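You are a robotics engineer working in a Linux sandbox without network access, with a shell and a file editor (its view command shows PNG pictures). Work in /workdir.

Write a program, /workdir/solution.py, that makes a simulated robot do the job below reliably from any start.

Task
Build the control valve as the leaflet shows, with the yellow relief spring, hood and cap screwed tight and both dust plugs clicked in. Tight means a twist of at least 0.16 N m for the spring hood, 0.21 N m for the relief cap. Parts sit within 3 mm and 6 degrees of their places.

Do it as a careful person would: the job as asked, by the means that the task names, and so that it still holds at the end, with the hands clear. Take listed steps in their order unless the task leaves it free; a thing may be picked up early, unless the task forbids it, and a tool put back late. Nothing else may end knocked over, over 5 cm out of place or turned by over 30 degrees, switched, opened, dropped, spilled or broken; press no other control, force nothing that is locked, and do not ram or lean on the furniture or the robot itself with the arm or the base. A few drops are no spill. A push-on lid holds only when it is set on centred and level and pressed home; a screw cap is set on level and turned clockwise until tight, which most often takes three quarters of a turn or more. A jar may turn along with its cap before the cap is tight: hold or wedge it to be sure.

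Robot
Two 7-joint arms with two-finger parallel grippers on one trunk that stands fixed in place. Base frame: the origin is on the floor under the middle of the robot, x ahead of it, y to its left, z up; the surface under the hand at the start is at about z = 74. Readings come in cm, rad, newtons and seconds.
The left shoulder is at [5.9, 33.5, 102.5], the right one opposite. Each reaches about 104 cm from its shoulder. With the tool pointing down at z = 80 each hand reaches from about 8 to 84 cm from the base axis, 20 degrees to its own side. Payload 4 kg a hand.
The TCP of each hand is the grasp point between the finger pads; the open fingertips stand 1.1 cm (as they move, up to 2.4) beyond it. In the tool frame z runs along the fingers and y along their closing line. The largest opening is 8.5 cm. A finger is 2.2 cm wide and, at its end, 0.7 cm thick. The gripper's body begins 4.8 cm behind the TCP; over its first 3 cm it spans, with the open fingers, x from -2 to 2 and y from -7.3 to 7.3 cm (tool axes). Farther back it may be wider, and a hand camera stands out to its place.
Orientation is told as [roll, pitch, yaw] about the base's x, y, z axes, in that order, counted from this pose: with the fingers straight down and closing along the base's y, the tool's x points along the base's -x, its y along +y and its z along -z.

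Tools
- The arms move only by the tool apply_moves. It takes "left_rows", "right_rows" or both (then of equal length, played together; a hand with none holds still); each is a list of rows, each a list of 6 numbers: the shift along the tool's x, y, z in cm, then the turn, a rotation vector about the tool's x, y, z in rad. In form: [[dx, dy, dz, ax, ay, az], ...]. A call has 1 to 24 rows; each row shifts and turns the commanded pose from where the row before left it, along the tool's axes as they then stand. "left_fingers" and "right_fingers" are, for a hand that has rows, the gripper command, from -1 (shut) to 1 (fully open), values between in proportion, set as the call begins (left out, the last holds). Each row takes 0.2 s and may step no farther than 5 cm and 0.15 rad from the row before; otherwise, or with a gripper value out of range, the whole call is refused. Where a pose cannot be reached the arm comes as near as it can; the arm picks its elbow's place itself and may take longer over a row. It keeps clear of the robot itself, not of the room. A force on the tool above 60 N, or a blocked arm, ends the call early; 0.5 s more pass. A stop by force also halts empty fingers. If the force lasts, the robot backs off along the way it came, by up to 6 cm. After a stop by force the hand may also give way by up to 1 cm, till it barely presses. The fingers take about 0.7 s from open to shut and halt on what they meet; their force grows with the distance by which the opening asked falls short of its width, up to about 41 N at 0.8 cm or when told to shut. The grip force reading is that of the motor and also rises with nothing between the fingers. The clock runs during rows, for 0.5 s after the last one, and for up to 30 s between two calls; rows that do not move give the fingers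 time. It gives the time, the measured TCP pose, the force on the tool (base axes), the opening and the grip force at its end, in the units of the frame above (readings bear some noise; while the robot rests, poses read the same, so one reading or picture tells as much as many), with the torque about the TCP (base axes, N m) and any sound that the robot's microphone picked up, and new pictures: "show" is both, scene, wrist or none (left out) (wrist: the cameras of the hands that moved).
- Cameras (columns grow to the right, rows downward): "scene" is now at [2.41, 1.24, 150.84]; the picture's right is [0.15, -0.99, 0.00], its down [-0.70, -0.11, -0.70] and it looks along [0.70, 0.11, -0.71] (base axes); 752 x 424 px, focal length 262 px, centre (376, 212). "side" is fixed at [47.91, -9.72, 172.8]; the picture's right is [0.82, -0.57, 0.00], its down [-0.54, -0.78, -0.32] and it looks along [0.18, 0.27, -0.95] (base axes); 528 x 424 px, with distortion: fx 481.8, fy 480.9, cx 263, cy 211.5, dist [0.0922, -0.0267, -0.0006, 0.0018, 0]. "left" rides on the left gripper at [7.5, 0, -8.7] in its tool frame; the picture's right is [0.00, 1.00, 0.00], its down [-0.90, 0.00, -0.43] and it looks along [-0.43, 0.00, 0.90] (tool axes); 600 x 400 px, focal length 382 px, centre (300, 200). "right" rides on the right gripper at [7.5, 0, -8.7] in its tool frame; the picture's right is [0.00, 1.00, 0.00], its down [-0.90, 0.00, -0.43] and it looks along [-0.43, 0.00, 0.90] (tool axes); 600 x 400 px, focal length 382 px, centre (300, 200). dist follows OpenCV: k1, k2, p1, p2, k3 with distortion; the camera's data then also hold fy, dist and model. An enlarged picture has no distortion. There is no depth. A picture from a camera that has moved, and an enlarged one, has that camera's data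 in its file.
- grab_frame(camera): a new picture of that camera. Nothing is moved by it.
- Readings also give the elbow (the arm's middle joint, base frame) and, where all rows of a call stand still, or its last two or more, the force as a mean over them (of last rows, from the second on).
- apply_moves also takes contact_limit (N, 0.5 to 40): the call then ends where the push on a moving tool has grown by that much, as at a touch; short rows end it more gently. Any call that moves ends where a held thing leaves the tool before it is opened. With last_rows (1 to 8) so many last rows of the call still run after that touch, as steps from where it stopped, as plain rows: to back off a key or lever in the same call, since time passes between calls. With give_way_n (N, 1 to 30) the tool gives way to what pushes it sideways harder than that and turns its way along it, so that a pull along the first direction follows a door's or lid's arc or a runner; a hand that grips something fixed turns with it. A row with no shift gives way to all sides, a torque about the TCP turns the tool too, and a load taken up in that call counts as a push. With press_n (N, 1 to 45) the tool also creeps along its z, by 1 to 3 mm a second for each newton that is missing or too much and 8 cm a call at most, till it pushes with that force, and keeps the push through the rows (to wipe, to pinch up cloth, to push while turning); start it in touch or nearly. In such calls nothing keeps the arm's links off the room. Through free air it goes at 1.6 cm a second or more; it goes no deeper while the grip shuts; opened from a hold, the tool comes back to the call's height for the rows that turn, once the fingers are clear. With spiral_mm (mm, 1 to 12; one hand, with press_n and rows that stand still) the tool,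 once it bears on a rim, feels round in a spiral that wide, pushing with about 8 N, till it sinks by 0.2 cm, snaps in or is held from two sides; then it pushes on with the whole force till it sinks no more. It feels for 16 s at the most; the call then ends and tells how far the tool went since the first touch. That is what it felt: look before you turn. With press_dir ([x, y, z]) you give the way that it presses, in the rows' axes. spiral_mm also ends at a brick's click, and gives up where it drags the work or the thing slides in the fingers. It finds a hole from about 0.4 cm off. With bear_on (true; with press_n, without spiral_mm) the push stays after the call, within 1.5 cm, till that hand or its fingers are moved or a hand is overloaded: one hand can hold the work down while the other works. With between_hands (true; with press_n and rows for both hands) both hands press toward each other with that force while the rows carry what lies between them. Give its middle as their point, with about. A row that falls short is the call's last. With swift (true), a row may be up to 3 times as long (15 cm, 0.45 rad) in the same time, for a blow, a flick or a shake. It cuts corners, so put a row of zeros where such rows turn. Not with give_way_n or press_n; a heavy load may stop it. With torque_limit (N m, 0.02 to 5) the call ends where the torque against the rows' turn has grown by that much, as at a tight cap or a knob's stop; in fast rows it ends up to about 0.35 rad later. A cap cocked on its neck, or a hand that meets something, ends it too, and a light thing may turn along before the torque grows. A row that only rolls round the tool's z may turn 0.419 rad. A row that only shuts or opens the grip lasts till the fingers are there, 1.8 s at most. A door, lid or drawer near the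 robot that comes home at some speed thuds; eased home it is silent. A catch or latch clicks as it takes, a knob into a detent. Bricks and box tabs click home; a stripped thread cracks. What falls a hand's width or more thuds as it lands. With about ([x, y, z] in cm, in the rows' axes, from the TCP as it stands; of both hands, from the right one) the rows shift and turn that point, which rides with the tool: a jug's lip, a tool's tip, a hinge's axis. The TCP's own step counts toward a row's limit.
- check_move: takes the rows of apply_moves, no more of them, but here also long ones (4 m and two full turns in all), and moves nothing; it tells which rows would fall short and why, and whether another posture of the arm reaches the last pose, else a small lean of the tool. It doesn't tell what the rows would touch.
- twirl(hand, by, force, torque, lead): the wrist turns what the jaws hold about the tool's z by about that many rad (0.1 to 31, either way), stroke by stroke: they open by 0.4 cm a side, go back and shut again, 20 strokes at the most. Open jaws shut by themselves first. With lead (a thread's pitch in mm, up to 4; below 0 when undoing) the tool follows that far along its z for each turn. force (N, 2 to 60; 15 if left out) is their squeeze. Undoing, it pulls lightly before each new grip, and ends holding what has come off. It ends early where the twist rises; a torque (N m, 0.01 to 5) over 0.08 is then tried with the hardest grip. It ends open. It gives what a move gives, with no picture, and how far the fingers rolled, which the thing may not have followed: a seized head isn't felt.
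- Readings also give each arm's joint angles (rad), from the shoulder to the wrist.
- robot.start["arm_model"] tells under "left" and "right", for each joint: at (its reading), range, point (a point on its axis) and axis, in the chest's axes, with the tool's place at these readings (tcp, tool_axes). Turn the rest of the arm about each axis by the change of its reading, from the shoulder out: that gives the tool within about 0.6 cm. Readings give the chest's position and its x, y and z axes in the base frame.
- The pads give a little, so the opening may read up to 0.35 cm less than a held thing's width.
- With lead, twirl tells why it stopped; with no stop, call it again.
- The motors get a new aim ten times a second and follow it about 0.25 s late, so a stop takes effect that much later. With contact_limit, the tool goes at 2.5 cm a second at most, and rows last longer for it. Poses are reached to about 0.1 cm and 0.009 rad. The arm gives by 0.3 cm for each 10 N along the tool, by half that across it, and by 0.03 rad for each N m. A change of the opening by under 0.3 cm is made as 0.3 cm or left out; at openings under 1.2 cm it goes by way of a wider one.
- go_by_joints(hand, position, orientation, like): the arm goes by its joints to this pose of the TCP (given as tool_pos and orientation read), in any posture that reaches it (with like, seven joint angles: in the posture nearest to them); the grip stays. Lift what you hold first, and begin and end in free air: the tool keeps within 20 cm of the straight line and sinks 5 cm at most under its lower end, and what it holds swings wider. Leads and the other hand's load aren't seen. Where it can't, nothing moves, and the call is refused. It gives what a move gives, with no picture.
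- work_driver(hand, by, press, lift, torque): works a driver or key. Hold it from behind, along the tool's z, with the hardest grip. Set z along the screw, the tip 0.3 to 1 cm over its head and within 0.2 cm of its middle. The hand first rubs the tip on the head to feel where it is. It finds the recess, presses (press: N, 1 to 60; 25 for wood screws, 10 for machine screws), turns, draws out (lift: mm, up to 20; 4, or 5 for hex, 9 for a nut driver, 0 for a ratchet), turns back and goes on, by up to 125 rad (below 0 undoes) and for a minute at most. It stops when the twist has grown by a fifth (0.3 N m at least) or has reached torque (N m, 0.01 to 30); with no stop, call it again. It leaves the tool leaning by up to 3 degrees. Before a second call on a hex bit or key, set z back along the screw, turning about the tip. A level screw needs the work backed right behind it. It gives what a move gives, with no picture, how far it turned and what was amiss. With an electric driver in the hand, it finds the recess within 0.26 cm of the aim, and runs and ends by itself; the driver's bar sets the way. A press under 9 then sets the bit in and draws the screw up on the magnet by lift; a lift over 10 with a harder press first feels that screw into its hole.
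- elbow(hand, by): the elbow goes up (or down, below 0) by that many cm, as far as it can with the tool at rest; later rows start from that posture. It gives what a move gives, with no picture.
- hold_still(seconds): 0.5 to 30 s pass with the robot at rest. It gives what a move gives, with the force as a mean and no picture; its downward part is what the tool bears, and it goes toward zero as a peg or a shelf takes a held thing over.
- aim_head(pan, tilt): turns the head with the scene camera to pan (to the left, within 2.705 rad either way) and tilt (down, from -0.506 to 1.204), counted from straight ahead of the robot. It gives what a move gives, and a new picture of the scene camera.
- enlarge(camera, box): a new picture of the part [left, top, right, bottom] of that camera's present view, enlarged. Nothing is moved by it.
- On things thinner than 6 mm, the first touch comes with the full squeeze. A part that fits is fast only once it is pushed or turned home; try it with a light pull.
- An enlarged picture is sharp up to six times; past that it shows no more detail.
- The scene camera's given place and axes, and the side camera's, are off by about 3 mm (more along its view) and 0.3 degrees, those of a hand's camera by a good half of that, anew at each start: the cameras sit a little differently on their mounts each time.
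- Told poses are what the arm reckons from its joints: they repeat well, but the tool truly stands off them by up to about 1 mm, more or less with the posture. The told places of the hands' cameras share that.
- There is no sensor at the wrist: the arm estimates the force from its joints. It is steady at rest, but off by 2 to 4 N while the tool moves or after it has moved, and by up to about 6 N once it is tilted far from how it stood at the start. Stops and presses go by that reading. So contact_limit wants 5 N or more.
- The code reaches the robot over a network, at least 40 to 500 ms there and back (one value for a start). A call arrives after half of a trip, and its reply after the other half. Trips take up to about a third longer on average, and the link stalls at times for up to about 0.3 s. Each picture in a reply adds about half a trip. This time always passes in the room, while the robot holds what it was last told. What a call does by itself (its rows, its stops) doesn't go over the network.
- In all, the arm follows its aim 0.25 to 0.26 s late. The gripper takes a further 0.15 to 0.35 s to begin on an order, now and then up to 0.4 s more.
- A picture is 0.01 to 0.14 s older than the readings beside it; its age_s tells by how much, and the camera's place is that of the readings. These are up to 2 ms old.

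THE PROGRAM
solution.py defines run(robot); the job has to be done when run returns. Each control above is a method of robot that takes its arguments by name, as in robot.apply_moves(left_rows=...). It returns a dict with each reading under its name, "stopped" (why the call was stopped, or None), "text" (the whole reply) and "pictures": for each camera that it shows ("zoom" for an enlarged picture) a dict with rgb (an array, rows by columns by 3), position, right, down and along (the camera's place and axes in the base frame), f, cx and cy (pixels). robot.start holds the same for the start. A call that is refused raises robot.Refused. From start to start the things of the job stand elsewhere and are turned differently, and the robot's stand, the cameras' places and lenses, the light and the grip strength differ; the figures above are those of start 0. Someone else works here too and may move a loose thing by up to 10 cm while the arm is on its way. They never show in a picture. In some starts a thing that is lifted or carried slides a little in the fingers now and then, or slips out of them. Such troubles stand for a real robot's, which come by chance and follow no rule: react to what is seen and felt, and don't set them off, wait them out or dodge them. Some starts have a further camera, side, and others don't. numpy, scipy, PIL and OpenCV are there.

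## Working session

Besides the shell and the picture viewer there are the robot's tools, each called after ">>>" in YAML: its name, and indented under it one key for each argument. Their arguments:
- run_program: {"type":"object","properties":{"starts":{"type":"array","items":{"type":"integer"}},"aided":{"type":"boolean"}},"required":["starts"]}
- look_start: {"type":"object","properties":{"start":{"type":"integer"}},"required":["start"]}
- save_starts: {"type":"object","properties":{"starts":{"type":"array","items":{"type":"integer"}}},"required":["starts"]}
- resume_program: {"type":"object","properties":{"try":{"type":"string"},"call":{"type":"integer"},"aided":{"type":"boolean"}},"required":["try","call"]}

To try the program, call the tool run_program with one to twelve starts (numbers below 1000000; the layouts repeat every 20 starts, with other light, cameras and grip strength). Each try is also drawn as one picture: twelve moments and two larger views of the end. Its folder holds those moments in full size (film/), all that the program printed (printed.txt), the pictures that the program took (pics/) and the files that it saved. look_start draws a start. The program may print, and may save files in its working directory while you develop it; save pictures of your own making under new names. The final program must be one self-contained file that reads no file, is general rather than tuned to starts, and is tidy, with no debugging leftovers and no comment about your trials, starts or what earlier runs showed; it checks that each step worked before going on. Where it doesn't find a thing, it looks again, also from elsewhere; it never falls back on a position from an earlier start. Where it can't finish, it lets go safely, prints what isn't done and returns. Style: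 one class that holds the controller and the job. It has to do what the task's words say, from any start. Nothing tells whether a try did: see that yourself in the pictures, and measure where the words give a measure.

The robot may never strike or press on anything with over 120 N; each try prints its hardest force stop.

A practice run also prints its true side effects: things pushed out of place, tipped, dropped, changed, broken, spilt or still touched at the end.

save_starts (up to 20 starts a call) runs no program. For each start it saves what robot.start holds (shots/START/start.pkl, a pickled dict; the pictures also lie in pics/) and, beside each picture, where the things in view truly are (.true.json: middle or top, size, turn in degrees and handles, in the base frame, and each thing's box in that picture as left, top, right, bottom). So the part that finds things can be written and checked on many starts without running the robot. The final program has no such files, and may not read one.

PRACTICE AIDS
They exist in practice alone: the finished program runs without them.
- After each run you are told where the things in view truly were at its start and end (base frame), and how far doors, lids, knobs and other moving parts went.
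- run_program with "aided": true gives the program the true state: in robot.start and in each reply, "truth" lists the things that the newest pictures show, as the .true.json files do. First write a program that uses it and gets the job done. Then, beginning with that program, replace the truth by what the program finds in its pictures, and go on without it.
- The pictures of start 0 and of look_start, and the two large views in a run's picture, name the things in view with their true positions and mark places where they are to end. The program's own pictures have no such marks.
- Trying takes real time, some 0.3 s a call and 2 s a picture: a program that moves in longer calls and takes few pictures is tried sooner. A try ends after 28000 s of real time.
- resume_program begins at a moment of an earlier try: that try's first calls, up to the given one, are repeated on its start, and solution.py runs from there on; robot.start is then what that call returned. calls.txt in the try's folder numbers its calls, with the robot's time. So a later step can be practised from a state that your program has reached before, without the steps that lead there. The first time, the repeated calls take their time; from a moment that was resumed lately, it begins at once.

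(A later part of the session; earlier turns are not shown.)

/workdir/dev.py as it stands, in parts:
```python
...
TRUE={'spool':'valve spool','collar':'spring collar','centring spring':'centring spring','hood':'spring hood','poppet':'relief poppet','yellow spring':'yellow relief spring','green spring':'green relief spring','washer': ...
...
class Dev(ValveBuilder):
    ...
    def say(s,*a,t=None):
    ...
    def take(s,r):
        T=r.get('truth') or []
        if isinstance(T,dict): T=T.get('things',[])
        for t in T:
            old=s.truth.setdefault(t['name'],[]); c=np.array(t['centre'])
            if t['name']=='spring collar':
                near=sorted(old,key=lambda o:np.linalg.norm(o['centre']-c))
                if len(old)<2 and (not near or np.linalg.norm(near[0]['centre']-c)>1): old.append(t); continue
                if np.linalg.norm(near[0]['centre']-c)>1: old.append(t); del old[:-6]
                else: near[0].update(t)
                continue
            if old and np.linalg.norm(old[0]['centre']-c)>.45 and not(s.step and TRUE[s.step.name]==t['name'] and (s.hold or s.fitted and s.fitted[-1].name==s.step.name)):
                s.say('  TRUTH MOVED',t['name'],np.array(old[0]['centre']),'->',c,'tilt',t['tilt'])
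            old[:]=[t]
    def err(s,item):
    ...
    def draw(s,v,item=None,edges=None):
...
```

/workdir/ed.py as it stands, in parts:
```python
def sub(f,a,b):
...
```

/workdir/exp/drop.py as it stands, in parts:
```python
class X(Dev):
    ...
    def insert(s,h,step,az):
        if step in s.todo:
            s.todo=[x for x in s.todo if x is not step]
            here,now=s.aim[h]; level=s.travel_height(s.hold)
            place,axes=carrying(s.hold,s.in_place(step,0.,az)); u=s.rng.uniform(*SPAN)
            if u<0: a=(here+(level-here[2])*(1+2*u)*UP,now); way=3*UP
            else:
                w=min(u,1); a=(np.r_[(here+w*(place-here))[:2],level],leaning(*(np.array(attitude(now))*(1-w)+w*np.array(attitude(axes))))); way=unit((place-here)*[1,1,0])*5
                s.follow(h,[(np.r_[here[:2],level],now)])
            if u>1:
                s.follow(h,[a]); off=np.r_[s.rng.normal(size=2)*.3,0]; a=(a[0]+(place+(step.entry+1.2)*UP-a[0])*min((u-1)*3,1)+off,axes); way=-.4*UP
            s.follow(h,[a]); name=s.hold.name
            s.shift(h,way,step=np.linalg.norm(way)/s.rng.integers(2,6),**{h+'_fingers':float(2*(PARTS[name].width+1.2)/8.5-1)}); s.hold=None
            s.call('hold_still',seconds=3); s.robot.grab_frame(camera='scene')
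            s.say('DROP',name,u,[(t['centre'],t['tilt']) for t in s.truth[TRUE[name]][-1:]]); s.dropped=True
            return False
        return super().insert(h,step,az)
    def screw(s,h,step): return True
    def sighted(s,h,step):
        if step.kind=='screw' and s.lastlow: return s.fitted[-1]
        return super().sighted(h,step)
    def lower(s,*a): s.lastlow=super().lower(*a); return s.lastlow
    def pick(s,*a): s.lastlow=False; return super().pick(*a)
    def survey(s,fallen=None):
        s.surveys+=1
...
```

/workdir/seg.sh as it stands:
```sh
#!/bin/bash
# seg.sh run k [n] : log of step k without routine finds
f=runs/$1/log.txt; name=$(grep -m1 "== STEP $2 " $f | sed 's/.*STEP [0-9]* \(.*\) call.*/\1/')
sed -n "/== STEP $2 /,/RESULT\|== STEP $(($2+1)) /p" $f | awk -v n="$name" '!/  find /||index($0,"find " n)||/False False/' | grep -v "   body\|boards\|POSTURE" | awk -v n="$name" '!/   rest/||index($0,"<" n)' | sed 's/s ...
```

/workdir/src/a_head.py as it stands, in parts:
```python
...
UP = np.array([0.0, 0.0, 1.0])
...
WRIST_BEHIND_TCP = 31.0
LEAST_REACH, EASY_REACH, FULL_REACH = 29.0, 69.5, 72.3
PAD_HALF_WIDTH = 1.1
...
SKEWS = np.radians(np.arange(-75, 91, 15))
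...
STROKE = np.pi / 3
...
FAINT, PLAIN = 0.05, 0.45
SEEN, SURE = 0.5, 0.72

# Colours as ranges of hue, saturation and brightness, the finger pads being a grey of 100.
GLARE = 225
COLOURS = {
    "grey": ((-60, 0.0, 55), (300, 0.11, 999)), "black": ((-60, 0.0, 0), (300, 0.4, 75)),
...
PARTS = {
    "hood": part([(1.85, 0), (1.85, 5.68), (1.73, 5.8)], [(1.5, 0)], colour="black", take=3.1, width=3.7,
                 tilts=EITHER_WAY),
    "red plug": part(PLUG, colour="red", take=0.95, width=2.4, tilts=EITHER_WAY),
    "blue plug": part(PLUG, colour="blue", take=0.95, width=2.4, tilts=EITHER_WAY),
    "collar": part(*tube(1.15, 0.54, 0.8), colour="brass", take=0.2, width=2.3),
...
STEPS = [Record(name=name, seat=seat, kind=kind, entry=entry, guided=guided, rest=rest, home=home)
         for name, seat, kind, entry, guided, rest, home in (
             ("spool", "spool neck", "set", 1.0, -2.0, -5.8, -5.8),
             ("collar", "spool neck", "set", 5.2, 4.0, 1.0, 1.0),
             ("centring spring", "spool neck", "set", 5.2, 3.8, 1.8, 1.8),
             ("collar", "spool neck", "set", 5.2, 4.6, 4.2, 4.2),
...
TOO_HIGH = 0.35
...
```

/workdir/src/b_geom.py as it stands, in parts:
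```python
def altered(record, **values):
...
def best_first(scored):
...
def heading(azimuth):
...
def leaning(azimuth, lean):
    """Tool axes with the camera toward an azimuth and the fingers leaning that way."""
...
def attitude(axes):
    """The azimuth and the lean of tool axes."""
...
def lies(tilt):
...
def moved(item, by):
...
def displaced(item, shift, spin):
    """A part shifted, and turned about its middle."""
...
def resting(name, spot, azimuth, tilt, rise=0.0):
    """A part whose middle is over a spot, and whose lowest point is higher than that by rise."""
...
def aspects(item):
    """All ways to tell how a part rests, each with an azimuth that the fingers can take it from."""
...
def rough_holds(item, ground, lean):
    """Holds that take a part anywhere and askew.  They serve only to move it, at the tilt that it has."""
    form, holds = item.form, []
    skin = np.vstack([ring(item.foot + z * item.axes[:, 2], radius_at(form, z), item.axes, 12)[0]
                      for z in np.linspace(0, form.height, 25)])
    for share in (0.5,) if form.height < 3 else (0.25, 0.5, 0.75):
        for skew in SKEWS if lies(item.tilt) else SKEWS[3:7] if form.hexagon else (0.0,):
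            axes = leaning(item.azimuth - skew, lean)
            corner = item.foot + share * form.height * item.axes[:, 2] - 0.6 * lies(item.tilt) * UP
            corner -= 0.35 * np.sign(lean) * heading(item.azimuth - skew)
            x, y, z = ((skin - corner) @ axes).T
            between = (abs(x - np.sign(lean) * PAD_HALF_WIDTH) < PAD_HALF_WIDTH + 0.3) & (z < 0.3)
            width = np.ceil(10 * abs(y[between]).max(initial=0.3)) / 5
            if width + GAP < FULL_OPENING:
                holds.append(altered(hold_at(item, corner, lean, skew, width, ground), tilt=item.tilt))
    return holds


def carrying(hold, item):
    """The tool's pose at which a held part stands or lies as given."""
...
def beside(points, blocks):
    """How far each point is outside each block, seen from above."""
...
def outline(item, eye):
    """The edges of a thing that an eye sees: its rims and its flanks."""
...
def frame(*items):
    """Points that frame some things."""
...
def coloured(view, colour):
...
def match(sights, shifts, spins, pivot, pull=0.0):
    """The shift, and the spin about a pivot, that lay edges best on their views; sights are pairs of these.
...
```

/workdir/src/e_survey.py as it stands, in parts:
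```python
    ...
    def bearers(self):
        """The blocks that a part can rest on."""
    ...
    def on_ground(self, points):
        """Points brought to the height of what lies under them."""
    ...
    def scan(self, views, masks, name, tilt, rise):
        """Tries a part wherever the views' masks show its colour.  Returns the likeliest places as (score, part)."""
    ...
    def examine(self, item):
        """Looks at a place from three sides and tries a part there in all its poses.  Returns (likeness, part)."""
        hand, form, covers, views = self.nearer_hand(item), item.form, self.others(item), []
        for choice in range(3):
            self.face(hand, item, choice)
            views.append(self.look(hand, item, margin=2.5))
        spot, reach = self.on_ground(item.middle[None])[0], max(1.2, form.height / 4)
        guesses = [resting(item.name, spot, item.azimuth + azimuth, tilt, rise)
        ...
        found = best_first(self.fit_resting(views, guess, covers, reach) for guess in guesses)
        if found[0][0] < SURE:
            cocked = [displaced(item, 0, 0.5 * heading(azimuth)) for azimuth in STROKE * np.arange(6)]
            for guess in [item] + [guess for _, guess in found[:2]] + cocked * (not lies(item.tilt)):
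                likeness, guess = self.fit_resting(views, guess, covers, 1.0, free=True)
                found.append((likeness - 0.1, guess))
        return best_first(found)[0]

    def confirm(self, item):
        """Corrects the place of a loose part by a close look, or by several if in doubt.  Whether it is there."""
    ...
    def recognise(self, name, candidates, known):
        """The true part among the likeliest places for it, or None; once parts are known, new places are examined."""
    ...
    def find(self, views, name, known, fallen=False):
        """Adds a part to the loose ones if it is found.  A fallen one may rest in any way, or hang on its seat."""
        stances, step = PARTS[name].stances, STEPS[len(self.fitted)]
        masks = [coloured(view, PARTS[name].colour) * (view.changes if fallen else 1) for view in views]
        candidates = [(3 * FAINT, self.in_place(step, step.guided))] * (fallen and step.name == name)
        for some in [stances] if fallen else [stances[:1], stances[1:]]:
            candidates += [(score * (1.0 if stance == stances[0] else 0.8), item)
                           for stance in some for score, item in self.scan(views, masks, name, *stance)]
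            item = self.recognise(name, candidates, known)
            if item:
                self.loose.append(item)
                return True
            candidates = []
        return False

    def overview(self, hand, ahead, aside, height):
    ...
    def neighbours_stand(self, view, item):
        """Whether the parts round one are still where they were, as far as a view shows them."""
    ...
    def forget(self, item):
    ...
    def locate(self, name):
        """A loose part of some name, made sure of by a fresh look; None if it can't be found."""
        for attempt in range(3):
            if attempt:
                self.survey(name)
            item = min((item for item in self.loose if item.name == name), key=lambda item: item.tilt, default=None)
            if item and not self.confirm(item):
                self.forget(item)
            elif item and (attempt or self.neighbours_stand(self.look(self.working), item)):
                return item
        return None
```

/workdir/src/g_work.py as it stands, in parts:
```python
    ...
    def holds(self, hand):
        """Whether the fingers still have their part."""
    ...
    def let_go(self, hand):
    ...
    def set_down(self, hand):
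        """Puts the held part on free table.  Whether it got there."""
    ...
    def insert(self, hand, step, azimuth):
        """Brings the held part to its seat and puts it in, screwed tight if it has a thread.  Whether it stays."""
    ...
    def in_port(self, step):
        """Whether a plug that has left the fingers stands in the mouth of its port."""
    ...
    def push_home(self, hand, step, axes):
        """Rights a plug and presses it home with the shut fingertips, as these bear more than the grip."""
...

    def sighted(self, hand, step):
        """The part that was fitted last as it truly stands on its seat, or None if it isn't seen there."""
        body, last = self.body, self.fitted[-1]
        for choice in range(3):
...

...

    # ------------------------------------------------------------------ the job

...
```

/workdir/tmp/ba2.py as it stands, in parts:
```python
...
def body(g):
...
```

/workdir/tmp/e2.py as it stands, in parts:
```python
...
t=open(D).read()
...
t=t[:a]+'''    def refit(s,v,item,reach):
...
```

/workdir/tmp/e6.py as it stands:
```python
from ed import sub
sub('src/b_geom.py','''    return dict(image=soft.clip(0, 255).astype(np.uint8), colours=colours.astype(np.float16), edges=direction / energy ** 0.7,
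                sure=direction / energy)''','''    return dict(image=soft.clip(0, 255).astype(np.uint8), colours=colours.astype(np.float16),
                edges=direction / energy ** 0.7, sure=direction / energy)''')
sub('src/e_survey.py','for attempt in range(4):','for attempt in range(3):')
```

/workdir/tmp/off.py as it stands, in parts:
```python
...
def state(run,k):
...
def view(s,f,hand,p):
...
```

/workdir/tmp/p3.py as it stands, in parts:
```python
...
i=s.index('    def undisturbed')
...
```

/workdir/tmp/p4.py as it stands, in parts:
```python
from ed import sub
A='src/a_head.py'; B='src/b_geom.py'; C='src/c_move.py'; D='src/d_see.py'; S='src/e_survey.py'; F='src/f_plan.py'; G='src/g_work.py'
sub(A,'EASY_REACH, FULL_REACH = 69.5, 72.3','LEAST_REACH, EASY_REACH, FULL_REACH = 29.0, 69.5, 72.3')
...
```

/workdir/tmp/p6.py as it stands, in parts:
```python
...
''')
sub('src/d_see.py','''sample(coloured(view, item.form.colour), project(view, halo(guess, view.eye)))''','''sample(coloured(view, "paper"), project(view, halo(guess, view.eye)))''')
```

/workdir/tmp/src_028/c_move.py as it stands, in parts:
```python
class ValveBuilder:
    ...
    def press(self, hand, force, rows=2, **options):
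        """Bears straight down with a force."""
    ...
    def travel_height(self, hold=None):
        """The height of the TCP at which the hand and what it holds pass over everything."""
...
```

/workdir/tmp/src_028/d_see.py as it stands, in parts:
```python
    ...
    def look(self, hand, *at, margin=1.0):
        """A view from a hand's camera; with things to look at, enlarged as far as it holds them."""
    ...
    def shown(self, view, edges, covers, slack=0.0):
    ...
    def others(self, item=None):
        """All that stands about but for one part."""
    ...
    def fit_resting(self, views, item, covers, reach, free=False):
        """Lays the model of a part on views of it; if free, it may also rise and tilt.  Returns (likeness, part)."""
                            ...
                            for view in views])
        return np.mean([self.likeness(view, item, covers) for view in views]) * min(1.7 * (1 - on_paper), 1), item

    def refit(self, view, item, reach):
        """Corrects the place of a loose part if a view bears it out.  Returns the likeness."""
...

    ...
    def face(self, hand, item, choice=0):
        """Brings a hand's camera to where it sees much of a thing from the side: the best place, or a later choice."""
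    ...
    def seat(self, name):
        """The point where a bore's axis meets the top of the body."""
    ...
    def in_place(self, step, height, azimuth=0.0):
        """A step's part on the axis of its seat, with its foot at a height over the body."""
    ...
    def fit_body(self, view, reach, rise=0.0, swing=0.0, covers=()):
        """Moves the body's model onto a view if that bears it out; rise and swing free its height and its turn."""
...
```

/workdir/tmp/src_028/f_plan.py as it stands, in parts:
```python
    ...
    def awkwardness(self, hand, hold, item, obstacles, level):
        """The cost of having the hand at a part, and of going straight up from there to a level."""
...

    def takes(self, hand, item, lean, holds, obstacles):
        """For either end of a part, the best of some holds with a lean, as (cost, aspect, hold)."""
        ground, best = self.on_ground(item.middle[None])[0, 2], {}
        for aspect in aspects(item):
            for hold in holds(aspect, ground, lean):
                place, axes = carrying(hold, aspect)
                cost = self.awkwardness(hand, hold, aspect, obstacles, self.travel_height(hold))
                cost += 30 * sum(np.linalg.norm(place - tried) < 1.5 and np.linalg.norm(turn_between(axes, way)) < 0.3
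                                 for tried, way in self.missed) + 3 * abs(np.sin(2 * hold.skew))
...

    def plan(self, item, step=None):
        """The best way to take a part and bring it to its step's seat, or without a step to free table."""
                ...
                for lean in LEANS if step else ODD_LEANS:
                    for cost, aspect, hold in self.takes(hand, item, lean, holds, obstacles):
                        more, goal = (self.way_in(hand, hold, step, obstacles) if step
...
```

```bash
cd /workdir && W=150; export W; echo "=== 23"; ./seg.sh 031_start23 0 12 | tail -5; echo "=== 26"; ./seg.sh 031_start26 3 12 | tail -4; ./seg.sh 031_start26 7 24 | tail -19;  echo "=== 27"; ./seg.sh 031_start27 0 18 | tail -13; grep -h "left the tool" runs/021*/log.txt runs/028*/log.txt runs/027*/log.txt runs/031*/log.txt
```

```text
=== 23
[130] rest v40 <spool [71.95,21.79,74.46] a0 t0> 0.96 [0.04,0.02,0.0] E[-0.05,-0.0,0.04] t0
[138] picked True 0.99 [0.04,0.74,-0.23,1.43,0.3,0.59,-0.27]
[146] DROP spool 1.08 (((75.40 2.50 87.90) 2))
[159] sighted v43 spool 0.24 q 0.45 E[-0.35,-0.93,6.75] t0
[159] RESULT spool True 40.10
=== 26
[575] picked True 2.28 [0.05,0.67,-0.04,1.8,0.03,0.34,0.03]
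[585] DROP collar 1.48 (((70.90 8.20 88.20) 0))
[591] sighted v144 collar 0.22 q 0.73 E[0.03,-0.06,0.6] t22
[591] RESULT collar True 33.80
[1486] DROP washer 1.42 (((71.20 1.90 82.40) 36))
[1494] sighted v329 washer None q 0.45 E[0.31,-0.04,0.85] t36
[1502] exam v330 <washer [70.69,-19.03,77.08] a0 t0> 0.00 E[4.99,20.33,5.17] t36 0:0.00 F:0.00 3s
[1502] SURVEY washer
[1575] exam v357 <washer [71.15,1.85,82.19] a17 t37> 0.79 E[-0.04,0.01,0.09] t36 0:0.35 F:0.89 3s
[1575] find washer <washer [71.15,1.85,82.19] a17 t37> E[-0.04,0.01,0.09] t36 ((0.01 0.01) (0.03 0.01)) 3s
[1579] rest v360 <washer [71.16,1.84,82.19] a17 t37> 0.89 [0.01,-0.01,0.0] E[-0.06,0.01,0.09] t36
[1579] pick <washer [71.16,1.84,82.19] a17 t37> right cost 24.24 pitch -1.75 w 3.20 ROUGH0 from <washer [71.33,1.89,82.43] a17 t-143> to <washer [55.9
[1588] rest v361 <washer [71.12,1.83,82.19] a17 t37> 0.95 [-0.04,-0.01,0.0] E[0.01,0.04,0.09] t36
[1596] picked True 3.00 [0.71,0.8,0.24,1.57,0.48,0.07,-0.77]
[1596] SET DOWN washer
[1598] ! row 6 (right): the held thing left the tool
[1598] TRUTH MOVED copper washer [72.8,1.3,82.3] -> [77.6,2.3,74.1] tilt 0
[1605] exam v362 <washer [71.0,1.82,82.03] a17 t0> 0.05 E[6.04,-2.72,-8.08] t0 0:0.05 F:0.00 3s
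[1605] SURVEY washer
[1679] exam v389 <washer [77.63,2.33,73.96] a0 t0> 0.94 E[-0.01,-0.04,-0.01] t0 0:0.94 1s
[1679] find washer <washer [77.63,2.33,73.96] a0 t0> E[-0.01,-0.04,-0.01] t0 ((0.41 0.02) (0.45 0.03)) 1s
[1682] rest v392 <washer [77.6,2.31,73.96] a0 t0> 0.97 [-0.03,-0.02,0.0] E[0.0,-0.01,-0.01] t0
[1686] rest v393 <washer [77.59,2.32,73.96] a0 t0> 0.97 [-0.01,0.01,0.0] E[0.01,-0.02,-0.01] t0
=== 27
[159] DROP spool 1.28 (((71.00 8.10 87.90) 6))
[159] TRUTH MOVED valve spool [71.0,8.1,87.9] -> [58.6,13.0,78.0] tilt 99
[160] ! heard: thud
[172] sighted v43 spool None q 0.30 E[-21.74,-37.28,-6.42] t90
[181] exam v44 <spool [59.76,18.98,74.59] a0 t0> 0.00 E[-10.55,-42.54,-5.29] t90 0:0.00 90:0.00 F:0.00 10s
[181] SURVEY spool
[273] exam v71 <spool [70.71,13.35,82.26] a-87 t90> 0.20 E[-42.76,-4.07,-7.46] t90 0:0.15 90:0.20 F:0.24 9s
[293] exam v74 <spool [32.52,-15.72,74.66] a-30 t89> 0.44 E[-0.16,-0.12,0.01] t90 0:0.19 90:0.33 F:0.54 7s
[308] exam v77 <spool [34.48,-16.22,74.98] a-32 t90> 0.37 E[-1.67,1.14,-0.18] t90 0:0.20 90:0.37 F:0.44 8s
[322] exam v80 <spool [66.81,7.88,75.04] a0 t0> 0.23 E[-39.34,-5.49,-5.74] t90 0:0.23 90:0.15 F:0.32 8s
[322] find spool False False ((0.06 0.04) (0.05 0.03) (0.08 0.08)) 37s
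[423] exam v107 <spool [73.9,8.31,82.32] a-179 t90> 0.18 E[-19.22,-36.4,-7.52] t90 0:0.11 90:0.18 F:0.23 10s
[446] exam v110 <spool [32.51,-15.73,74.78] a-29 t90> 0.48 E[-0.17,-0.11,0.02] t90 0:0.18 90:0.48 F:0.40 8s
[606]     ! stopped in row 15 (right hand): the held thing left the tool heard: thud
[1118]     ! stopped in row 4 (right hand): the held thing left the tool
[1190]     ! stopped in row 1 (right hand): the held thing left the tool
[332]     ! stopped in row 5 (left hand): the held thing left the tool
[1236]     ! stopped in row 2 (left hand): the held thing left the tool
[1288]     ! stopped in row 3 (right hand): the held thing left the tool
[1107]     ! stopped in row 2 (left hand): the held thing left the tool
[1155]     ! stopped in row 1 (right hand): the held thing left the tool
[1116]     ! stopped in row 3 (right hand): the held thing left the tool
[1139]     ! stopped in row 3 (right hand): the held thing left the tool
[1364]     ! stopped in row 3 (right hand): the held thing left the tool
[196]     ! stopped in row 5 (left hand): the held thing left the tool
[2396]     ! stopped in row 3 (right hand): the held thing left the tool
[383]     ! stopped in row 5 (left hand): the held thing left the tool
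[981]     ! stopped in row 8 (right hand): the held thing left the tool heard: thud
[1598]     ! stopped in row 6 (right hand): the held thing left the tool
```

```bash
cd /workdir && R=runs; python3 mont.py 4 440 $R/031_start23/v043.jpg $R/031_start26/v144.jpg $R/031_start21/v086.jpg $R/031_start21/v087.jpg $R/031_start21/v088.jpg $R/031_start27/v074.jpg $R/031_start27/v075.jpg $R/031_start27/v076.jpg
```

```text
(no output)
```

View /workdir/tmp/m.png

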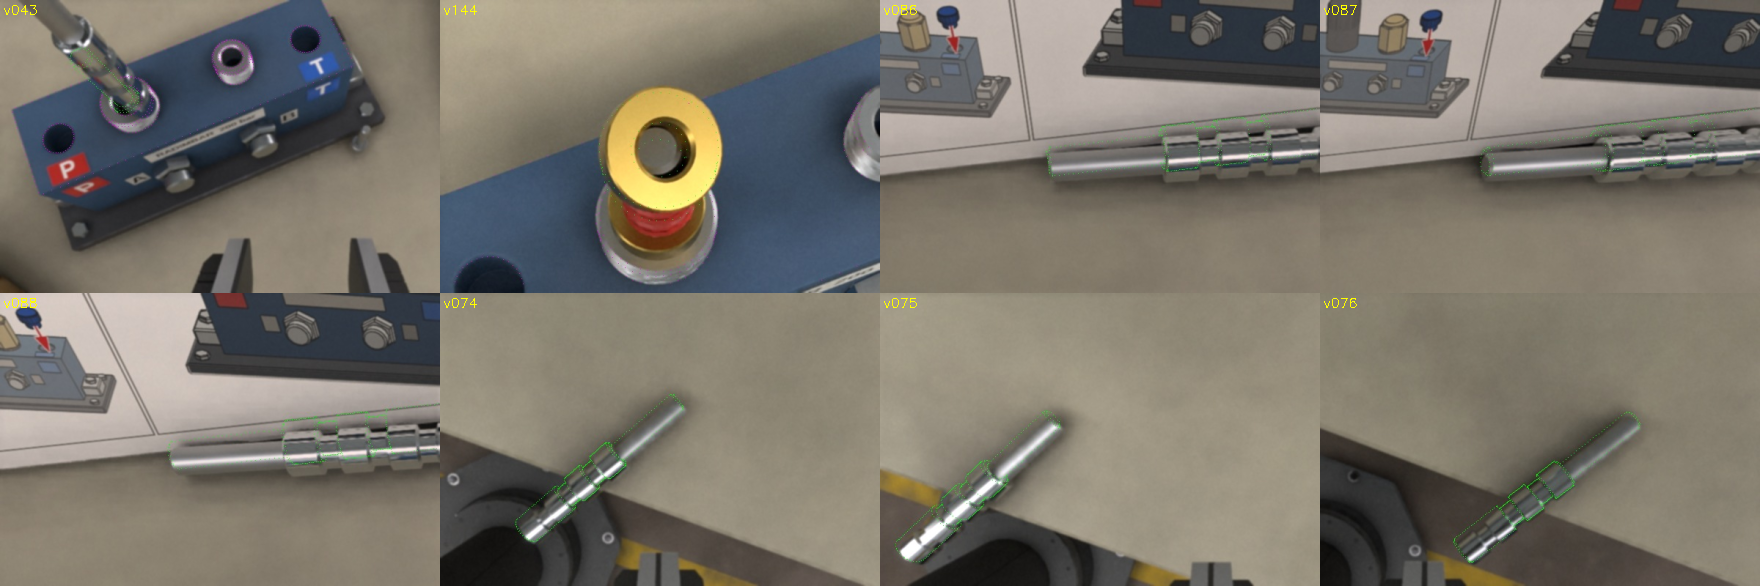

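```bash
cd /workdir
cat tmp/off.py; cat tmp/pl.py; grep -h sighted runs/028*/log.txt runs/021*/log.txt | python3 -c "
import sys,re,collections
D=collections.defaultdict(list)
for l in sys.stdin:
    m=re.search(r'sighted v\d+ (.*?) (-?[\d.]+|None) q ([\d.]+)',l)
    if m: D[m[1]].append((float(m[3]),m[2]))
for k,v in D.items(): v.sort(); print(k,len(v),v[:5],'med',v[len(v)//2][0],'h',min(float(x[1]) for x in v if x[1]!='None'),sorted(float(x[1]) for x in v if x[1]!='None')[-3:])
"
```

```text
import sys,glob,pickle,time,json,re; sys.path.insert(0,'.')
from PIL import Image
exec(''.join(open(f).read() for f in sorted(glob.glob('src/[a-f]_*.py'))))
def state(run,k):
    d=pickle.load(open(f'runs/{run}/cp_{k}.pkl','rb')); s=ValveBuilder.__new__(ValveBuilder); s.readings=d.pop('rd'); s.__dict__.update(d); return s
def pics(run):
    out=[]
    for f in sorted(glob.glob(f'runs/{run}/pics/*.json'),key=lambda f:int(f.split('/')[-1].split('_')[0])):
        n,c=f.split('/')[-1][:-5].split('_')[:2]
        if int(n) and c in HANDS: out.append((f,c,json.load(open(f))))
    return out
def view(s,f,hand,p):
    lens=s.lens[hand]; rgb=np.array(Image.open(f[:-4]+'png').convert('RGB')); told=np.column_stack([p[k] for k in('right','down','along')]); ta=told@lens.axes.T
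    v=s.vantage(hand,np.array(p['position'])-ta@lens.place,ta); v.opening=0.
    vars(v).update(layers((rgb*lens.gain).astype('f4')),f=p['f'],centre=np.array([p['cx'],p['cy']])-.5,axes=told@turn(lens.roll*UP),size=np.array(rgb.shape[1::-1]),hand=hand); return v
def surveys(s,run):
    P=[x for x in pics(run) if abs(x[2]['position'][2]-s.table-32)<.7 and x[2]['along'][2]<-.999 and x[2]['f']<500]
    return [P[i:i+18] for i in range(0,len(P)-17,18)]
def exam(f):
    d=pickle.load(open(f,'rb')); V=[]
    for x in d['views']:
        v=Record(**x); vars(v).update(layers((v.raw*v.gain).astype('f4'))); V.append(v)
    s=state(f.split('/')[1],0); s.__dict__.update(d['state']); return s,V,d
exec(open('tmp/off.py').read())
def show(s,item):
    t=time.time(); s.missed=[]; p=s.plan(item)
    print(item.name,item.middle.round(1),round(np.degrees(item.azimuth)),round(np.degrees(item.tilt)),'->',p and (p.hand,round(p.cost,1),'lean',round(p.hold.pitch-p.aspect.tilt,2),'skew',round(np.degrees(p.hold.skew)),'w',p.hold.width,p.hold.tilt is not None,'az',round(np.degrees(p.aspect.azimuth-p.hold.skew))),f'{time.time()-t:.0f}s',flush=True)
if __name__=='__main__':
  for f in '027_start12/ex107 027_start15/ex451 027_start16/ex202 027_start17/ex255 027_start18/ex177'.split():
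    s,V,d=exam(f'runs/{f}.pkl'); show(s,d['found'])
  s=state('027_start13',0); s.loose=[i for i in s.loose if i.name!='spool']; show(s,resting('spool',np.array([95.1,15.5,s.table]),np.radians(78),np.pi/2)); print(s.leaflet[:1])
  s=state('027_start14',0); s.loose=[i for i in s.loose if i.name!='spool']; show(s,resting('spool',np.array([79.8,5.1,s.table]),np.radians(-169),1.43))
  for f in sorted(glob.glob('runs/021_start*/log.txt')+glob.glob('runs/027_start*/log.txt')):
    m=re.search(r'leaflet \[(.*)\]',open(f).read())
    if m: x,y,a,_,w=map(float,m[1].split(',')); print(f[9:-8],round(x-10*np.cos(a)-w*abs(np.sin(a))-71),end='; ')
    else: print(f[9:-8],None,end='; ')
spool 22 [(0.55, '-0.06'), (0.58, '0.10'), (0.64, '-0.10'), (0.65, '0.10'), (0.7, '0.01')] med 0.77 h -0.1 [0.1, 0.1, 0.1]
collar 45 [(0.0, 'None'), (0.9, '-0.04'), (0.9, '-0.04'), (0.92, '-0.01'), (0.92, '-0.07')] med 0.95 h -0.14 [0.1, 0.1, 0.11]
centring spring 22 [(0.8, '0.12'), (0.85, '-0.01'), (0.88, '-0.04'), (0.89, '-0.12'), (0.91, '-0.25')] med 0.95 h -0.3 [0.12, 0.12, 0.15]
hood 22 [(0.61, '0.10'), (0.62, '-0.01'), (0.64, '0.10'), (0.65, '0.10'), (0.71, '-0.02')] med 0.8 h -0.07 [0.1, 0.1, 0.1]
poppet 21 [(0.7, '0.10'), (0.73, '0.03'), (0.76, '0.02'), (0.76, '0.04'), (0.77, '-0.00')] med 0.8 h -0.03 [0.1, 0.1, 0.1]
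yellow spring 22 [(0.0, 'None'), (0.91, '-0.08'), (0.91, '-0.16'), (0.92, '-0.08'), (0.92, '-0.10')] med 0.95 h -0.24 [-0.08, -0.07, -0.06]
washer 21 [(0.44, 'None'), (0.88, '0.25'), (0.89, '0.22'), (0.91, '0.22'), (0.93, '0.22')] med 0.96 h -0.15 [0.22, 0.23, 0.25]
cap 20 [(0.82, '0.10'), (0.85, '-0.02'), (0.88, '-0.01'), (0.88, '0.02'), (0.88, '0.10')] med 0.9 h -0.04 [0.1, 0.1, 0.1]
red plug 21 [(0.57, '0.70'), (0.66, '0.18'), (0.76, '-0.30'), (0.91, '0.12'), (0.92, '0.10')] med 0.95 h -0.3 [0.3, 0.3, 0.7]
blue plug 21 [(0.41, '0.16'), (0.51, '0.27'), (0.56, '1.28'), (0.82, '0.66'), (0.85, '0.11')] med 0.92 h -0.05 [0.27, 0.66, 1.28]
```

```bash
cd /workdir && cat > tmp/cov.py <<'EOF'
exec(open('tmp/off.py').read())
run,k,name,tilt=sys.argv[1],int(sys.argv[2]),sys.argv[3],float(sys.argv[4])
s=state(run,k); s.missed=[]; s.loose=[i for i in s.loose if i.name!=name]; rng=np.random.default_rng(1)
c=s.body.centre; print('body',c.round(1),'leaflet',np.round(s.leaflet[:1],1)); t=time.time(); n=ok=0
for dx in (4.0,6.2,8,11,15,20):
    row=''
    for dy in (-16,-8,-3,3,8,16):
        spot=s.on_ground((c+[dx,dy,0])[None])[0]; it=resting(name,spot,rng.uniform(0,6.28),tilt)
        if beside(frame(it),np.array(s.leaflet[:1]+s.bearers()[:1]+s.boards)).min()<0: row+='   .   '; continue
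        p=s.plan(it); n+=1; ok+=bool(p); row+=f' {p.hand[0]}{p.cost:4.0f} ' if p else '  ---  '
    print(f'{dx:5}',row,flush=True)
print(ok,n,f'{time.time()-t:.0f}s')
EOF
(python3 tmp/cov.py 028_start14 6 "yellow spring" 1.5708 > tmp/c1.txt & python3 tmp/cov.py 028_start16 7 washer 0 > tmp/c2.txt; wait); cat tmp/c1.txt tmp/c2.txt; python3 -c "
exec(open('tmp/off.py').read()); s=state('028_start14',0); print(s.shoulder)"
```

```text
body [70.9 14.9 81.4] leaflet [[94.9 11.4  0.1 10.  20.4  0.  76. ]]
  4.0  r  84    .      .      .     ---   l  14 
  6.2  l  68  l  97   ---    ---    ---   l  63 
    8  l  68  l  86  l  91   ---   l  88  l  13 
   11  r  21  l  85  l  85   ---   l  71  l  18 
   15    .      .      .      .      .      .   
   20    .      .      .      .      .      .   
15 21 21s
body [71.   5.  81.5] leaflet [[100.3  17.6   0.3  10.   19.9   0.   76.1]]
  4.0    .      .      .      .      .    l  12 
  6.2  r  17   ---    ---    ---    ---   l  11 
    8  r  14  r  16   ---    ---   l  18  l  11 
   11  r  13  r  14  l  22  l  18  l  12  l  11 
   15  r  14  r  12  l  13  l  12  l  12  l  12 
   20  r  12  r  12  r  14    .      .      .   
22 28 34s
{'left': array([  6.01,  33.54, 102.48]), 'right': array([  5.84, -33.51, 102.48])}
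```

```bash
cd /workdir && cat > tmp/e8.py <<'EOF'
from ed import sub
sub('src/f_plan.py','''    def takes(self, hand, item, lean, holds, obstacles):
        """For either end of a part, the best of some holds with a lean, as (cost, aspect, hold)."""
        ground, best = self.on_ground(item.middle[None])[0, 2], {}
        for aspect in aspects(item):
            for hold in holds(aspect, ground, lean):
                place, axes = carrying(hold, aspect)
                cost = self.awkwardness(hand, hold, aspect, obstacles, self.travel_height(hold))
''','''    def takes(self, hand, item, lean, holds, obstacles, lift):
        """For either end of a part, the best of some holds with a lean, as (cost, aspect, hold)."""
        ground, best = self.on_ground(item.middle[None])[0, 2], {}
        for aspect in aspects(item):
            for hold in holds(aspect, ground, lean):
                place, axes = carrying(hold, aspect)
                cost = self.awkwardness(hand, hold, aspect, obstacles, min(self.travel_height(hold), place[2] + lift))
''')
sub('src/f_plan.py','self.takes(hand, item, lean, holds, obstacles):','self.takes(hand, item, lean, holds, obstacles, 30 if step else 3):')
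sub('src/b_geom.py','''        for skew in SKEWS if lies(item.tilt) else SKEWS[3:7] if form.hexagon else (0.0,):
            axes = leaning(item.azimuth - skew, lean)
            corner = item.foot + share * form.height * item.axes[:, 2] - 0.6 * lies(item.tilt) * UP
''','''        for skew in SKEWS if abs(np.sin(item.tilt)) > 0.25 else SKEWS[3:7] if form.hexagon else (0.0,):
            axes = leaning(item.azimuth - skew, lean)
            corner = item.foot + share * form.height * item.axes[:, 2] - 0.6 * UP
''')
EOF
PYTHONPATH=. python3 tmp/e8.py; (python3 tmp/cov.py 028_start14 6 "yellow spring" 1.5708 > tmp/c1.txt & python3 tmp/cov.py 028_start16 7 washer 0 > tmp/c2.txt; wait); cat tmp/c1.txt tmp/c2.txt
sed -i 's/29.0, 69.5, 72.3/29.0, 69.5, 73.0/' src/a_head.py;  (python3 tmp/cov.py 028_start14 6 "yellow spring" 1.5708 > tmp/c1.txt & python3 tmp/cov.py 028_start16 7 washer 0 > tmp/c2.txt; wait); cat tmp/c1.txt tmp/c2.txt; sed -i 's/29.0, 69.5, 73.0/29.0, 69.5, 72.3/' src/a_head.py
```

```text
body [70.9 14.9 81.4] leaflet [[94.9 11.4  0.1 10.  20.4  0.  76. ]]
  4.0  r  83    .      .      .     ---   l  14 
  6.2  l  66  l  96   ---    ---    ---   l  63 
    8  l  66  l  84  l  88   ---   l  74  l  13 
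   11  r  20  l  83  l  84  l  92  l  71  l  18 
   15    .      .      .      .      .      .   
   20    .      .      .      .      .      .   
16 21 21s
body [71.   5.  81.5] leaflet [[100.3  17.6   0.3  10.   19.9   0.   76.1]]
  4.0    .      .      .      .      .    l  12 
  6.2  r  16  r  24   ---    ---    ---   l  11 
    8  r  13  r  13   ---    ---   l  15  l  11 
   11  r  13  r  13  l  14  l  15  l  11  l  11 
   15  r  13  r  12  r  12  l  12  l  11  l  12 
   20  r  12  r  12  r  13    .      .      .   
23 28 33s
body [70.9 14.9 81.4] leaflet [[94.9 11.4  0.1 10.  20.4  0.  76. ]]
  4.0  r  83    .      .      .     ---   l  14 
  6.2  l  66  l  80   ---    ---    ---   l  63 
    8  l  66  l  84  l  87   ---   l  74  l  13 
   11  r  20  l  83  l  84  l  92  l  71  l  18 
   15    .      .      .      .      .      .   
   20    .      .      .      .      .      .   
16 21 22s
body [71.   5.  81.5] leaflet [[100.3  17.6   0.3  10.   19.9   0.   76.1]]
  4.0    .      .      .      .      .    l  12 
  6.2  r  16  r  24   ---    ---    ---   l  11 
    8  r  13  r  13  l  26   ---   l  15  l  11 
   11  r  13  r  13  l  14  l  15  l  11  l  11 
   15  r  13  r  12  r  12  l  12  l  11  l  12 
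   20  r  12  r  12  r  13    .      .      .   
24 28 34s
```

```bash
cd /workdir && python3 - <<'EOF'
import re
p='/workdir/src/g_work.py'; s=open(p).read()
a=s.index('    def sighted(self'); b=s.index('    # ------------------------------------------------------------------ the job')
new='''    def fit_seated(self, views, step, item):
        """Lays the model of a part on views of its seat, at all heights that it can stick at: (likeness, part)."""
        covers, found = self.others(item), []
        for height in np.arange(step.home, step.entry + 0.4, 0.4):
            guess = self.in_place(step, height, item.azimuth)
            sights = [(view, self.shown(view, outline(guess, view.eye), covers)) for view in views]
            shifts = [0.3 * UP] + [0.1 * view.axes[:, 0] for view in views[:2]]
            guess = moved(guess, match(sights, shifts, [], guess.middle)[0])
            likeness = np.mean([self.likeness(view, guess, covers) for view in views])
            found.append((likeness + 0.1 * (self.sits(guess, step) and not item.doubted), guess))
        return best_first(found)[0]

    def sits(self, item, step):
        """Whether a part is where the leaflet has it."""
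        off = item.foot - self.in_place(step, step.home).foot
        return off[2] < TOO_HIGH and np.hypot(*off[:2]) < 0.4 and item.tilt < 0.2

    def inspect(self, hand, step, item):
        """Corrects the pose of a part that should be on its seat, from several sides if in doubt.  Whether it sits."""
        body, views = self.body, []
        for choice in range(3):
            self.face(hand, item, choice)
            views.append(self.look(hand, item, self.in_place(step, step.entry), margin=1.5))
            self.fit_body(views[-1], 0.3, covers=[item])
            views[-1].eye, self.body = views[-1].eye + body.centre - self.body.centre, body
            likeness, found = self.fit_seated(views, step, item)
            if likeness > SURE and self.sits(found, step) and not item.doubted:
                return True
        if item.doubted and likeness < 0.85:
            likeness, found = best_first([(likeness, found)] + self.fit_cocked(views, found, self.others(item)))[0]
        if likeness > SEEN:
            vars(item).update(vars(found))
        item.doubted = True
        return likeness > SEEN and self.sits(found, step)

    def fit(self, plan, step):
        """Puts the held part in its place and looks whether it sits there."""
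        hand = plan.hand
        inserted = self.insert(hand, step, plan.goal.azimuth)
        if not inserted and self.holds(hand):
            self.loose += [] if self.set_down(hand) else [plan.item]
            return False
        if inserted and step.kind == "click":
            self.press(hand, 28, rows=14, give_way_n=2)
        self.let_go(hand)
        if step.kind == "click" and (inserted or self.in_port(step)):
            self.push_home(hand, step, carrying(plan.hold, plan.goal)[1])
        placed = self.in_place(step, step.home, attitude(self.aim[hand][1])[0])
        item = altered(placed, doubted=not inserted)
        self.loose.append(item)
        if not self.inspect(hand, step, item):
            return False
        self.forget(item)
        self.fitted.append(placed)
        return True

'''
open(p,'w').write(s[:a]+new+s[b:])
EOF
cat > tmp/e9.py <<'EOF'
from ed import sub
sub('src/e_survey.py','''        if found[0][0] < SURE:
            cocked = [displaced(item, 0, 0.5 * heading(azimuth)) for azimuth in STROKE * np.arange(6)]
            for guess in [item] + [guess for _, guess in found[:2]] + cocked * (not lies(item.tilt)):
                likeness, guess = self.fit_resting(views, guess, covers, 1.0, free=True)
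                found.append((likeness - 0.1, guess))
        return best_first(found)[0]
''','''        if found[0][0] < SURE:
            found += self.fit_cocked(views, item, covers, [guess for _, guess in found[:2]])
        return best_first(found)[0]
''')
sub('src/d_see.py','''    def refit(self, view, item, reach):''','''    def fit_cocked(self, views, item, covers, guesses=()):
        """Tries a part as leaning or hanging on something, which is less likely.  Returns pairs (likeness, part)."""
        cocked = [displaced(item, 0, 0.5 * heading(azimuth)) for azimuth in STROKE * np.arange(6)]
        fits = [self.fit_resting(views, guess, covers, 1.0, free=True)
                for guess in [item, *guesses] + cocked * (not lies(item.tilt))]
        return [(likeness - 0.1, found) for likeness, found in fits]

    def refit(self, view, item, reach):''')
EOF
PYTHONPATH=. python3 tmp/e9.py; grep -n "doubted" src/*.py | cut -c1-170
```

```text
src/b_geom.py:57:                  azimuth=azimuth, tilt=tilt, axes=axes, doubted=False)
src/d_see.py:113:            vars(item).update(vars(found), doubted=item.doubted)
src/e_survey.py:112:        if not item.doubted:
src/e_survey.py:118:        vars(item).update(vars(found), doubted=item.doubted)
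src/g_work.py:24:            if self.refit(self.look(hand, item), item, 0.8) < SEEN and not item.doubted:
src/g_work.py:40:        plan.item.doubted = True
src/g_work.py:76:                self.loose.append(altered(goal, doubted=True))
src/g_work.py:203:            found.append((likeness + 0.1 * (self.sits(guess, step) and not item.doubted), guess))
src/g_work.py:220:            if likeness > SURE and self.sits(found, step) and not item.doubted:
src/g_work.py:222:        if item.doubted and likeness < 0.85:
src/g_work.py:226:        item.doubted = True
src/g_work.py:242:        item = altered(placed, doubted=not inserted)
```

```bash
cd /workdir && cat > tmp/e10.py <<'EOF'
from ed import sub
sub('src/e_survey.py','''        """Adds a part to the loose ones if it is found.  A fallen one may rest in any way, or hang on its seat."""
        stances, step = PARTS[name].stances, STEPS[len(self.fitted)]
        masks = [coloured(view, PARTS[name].colour) * (view.changes if fallen else 1) for view in views]
        candidates = [(3 * FAINT, self.in_place(step, step.guided))] * (fallen and step.name == name)
        for some in [stances] if fallen else [stances[:1], stances[1:]]:
            candidates += [(score * (1.0 if stance == stances[0] else 0.8), item)
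                           for stance in some for score, item in self.scan(views, masks, name, *stance)]
            item = self.recognise(name, candidates, known)
            if item:
                self.loose.append(item)
                return True
            candidates = []
        return False
''','''        """Adds a part to the loose ones if it is found.  A fallen one is sought where something has changed."""
        stances = PARTS[name].stances
        masks = [coloured(view, PARTS[name].colour) * (view.changes if fallen else 1) for view in views]
        for some in [stances] if fallen else [stances[:1], stances[1:]]:
            candidates = [(score * (1.0 if stance == stances[0] else 0.8), item)
                          for stance in some for score, item in self.scan(views, masks, name, *stance)]
            item = self.recognise(name, candidates, known)
            if item:
                self.loose.append(altered(item, doubted=fallen or item.doubted))
                return True
        return False
''')
sub('src/e_survey.py','''        """A loose part of some name, made sure of by a fresh look; None if it can't be found."""
        for attempt in range(3):
            if attempt:
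                self.survey(name)
            item = min((item for item in self.loose if item.name == name), key=lambda item: item.tilt, default=None)
            if item and not self.confirm(item):
                self.forget(item)
            elif item and (attempt or self.neighbours_stand(self.look(self.working), item)):
                return item
        return None
''','''        """A loose part of some name, made sure of by a fresh look, or None.  One that had a mishap comes first."""
        for attempt in range(3):
            item = max((item for item in self.loose if item.name == name), key=lambda item: item.doubted, default=None)
            there = item and self.confirm(item)
            if there and (attempt or self.neighbours_stand(self.look(self.working), item)):
                return item
            if item and not there:
                self.forget(item)
            if attempt < 2:
                self.survey(name if item and not there and not attempt else None)
        return None
''')
sub('src/d_see.py','''        return np.mean([self.likeness(view, item, covers) for view in views]) * min(1.7 * (1 - on_paper), 1), item
''','''        weight = min(1.7 * (1 - on_paper), 1) * (MIRRORING if item.name == "spool" and lies(item.tilt) else 1)
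        return weight * np.mean([self.likeness(view, item, covers) for view in views]), item
''')
sub('src/a_head.py','''SEEN, SURE = 0.5, 0.72
''','''SEEN, SURE = 0.5, 0.72

# A lying spool mirrors the table and shows fewer of its edges, so these count for more.
MIRRORING = 1.3
''')
sub('dev.py','''    def sighted(s,h,step):
        s.q=[]; r=super().sighted(h,step); s.draw(s.lastv,r or s.fitted[-1])
        s.say(' sighted',f'v{s.n}',step.name,r and (r.foot-s.fitted[-1].foot)[2],'q',max(s.q),s.err(s.fitted[-1])); return r
    def likeness(s,*a):
        q=super().likeness(*a); s.q=getattr(s,'q',[])[-60:]+[q]; return q
''','''    def fit_seated(s,views,step,item):
        q,f=super().fit_seated(views,step,item); s.draw(views[-1],f); s.q.append((q,(f.foot-s.in_place(step,step.home).foot)[2])); return q,f
    def inspect(s,h,step,item):
        s.q=[]; s.riv=[]; d=item.doubted; r=super().inspect(h,step,item); s.ex=None
        s.say(' sighted',f'v{s.n}',step.name,r,'D'*d,s.q,s.riv and max(s.riv)[:2],item if not r else '',s.err(s.in_place(step,step.home))); return r
''')
sub('dev.py','''and (s.hold or s.fitted and s.fitted[-1].name==s.step.name))''','''and (s.hold or np.hypot(*(c-s.seat(s.step.seat))[:2])<.4))''')
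sub('dev.py','''s.say('  TRUTH MOVED',''','''s.hold and TRUE[s.hold.name]==t['name'] or s.say('  TRUTH MOVED',''')
sub('exp/drop.py','''    def sighted(s,h,step):
        if step.kind=='screw' and s.lastlow: return s.fitted[-1]
        return super().sighted(h,step)''','''    def inspect(s,h,step,item):
        return step.kind=='screw' and s.lastlow or super().inspect(h,step,item)''')
sub('exp/drop.py','s.rng.normal(size=2)*.3','s.rng.normal(size=2)*.12')
sub('exp/drop.py','u=s.rng.uniform(*SPAN)','u=s.rng.uniform(*SPAN) if step.name!="spool" else s.rng.uniform(-.3,.9)')
EOF
PYTHONPATH=. python3 tmp/e10.py; ./mk.sh dev; cp -r src tmp/src_032
```

```text
1604 solution.py
```

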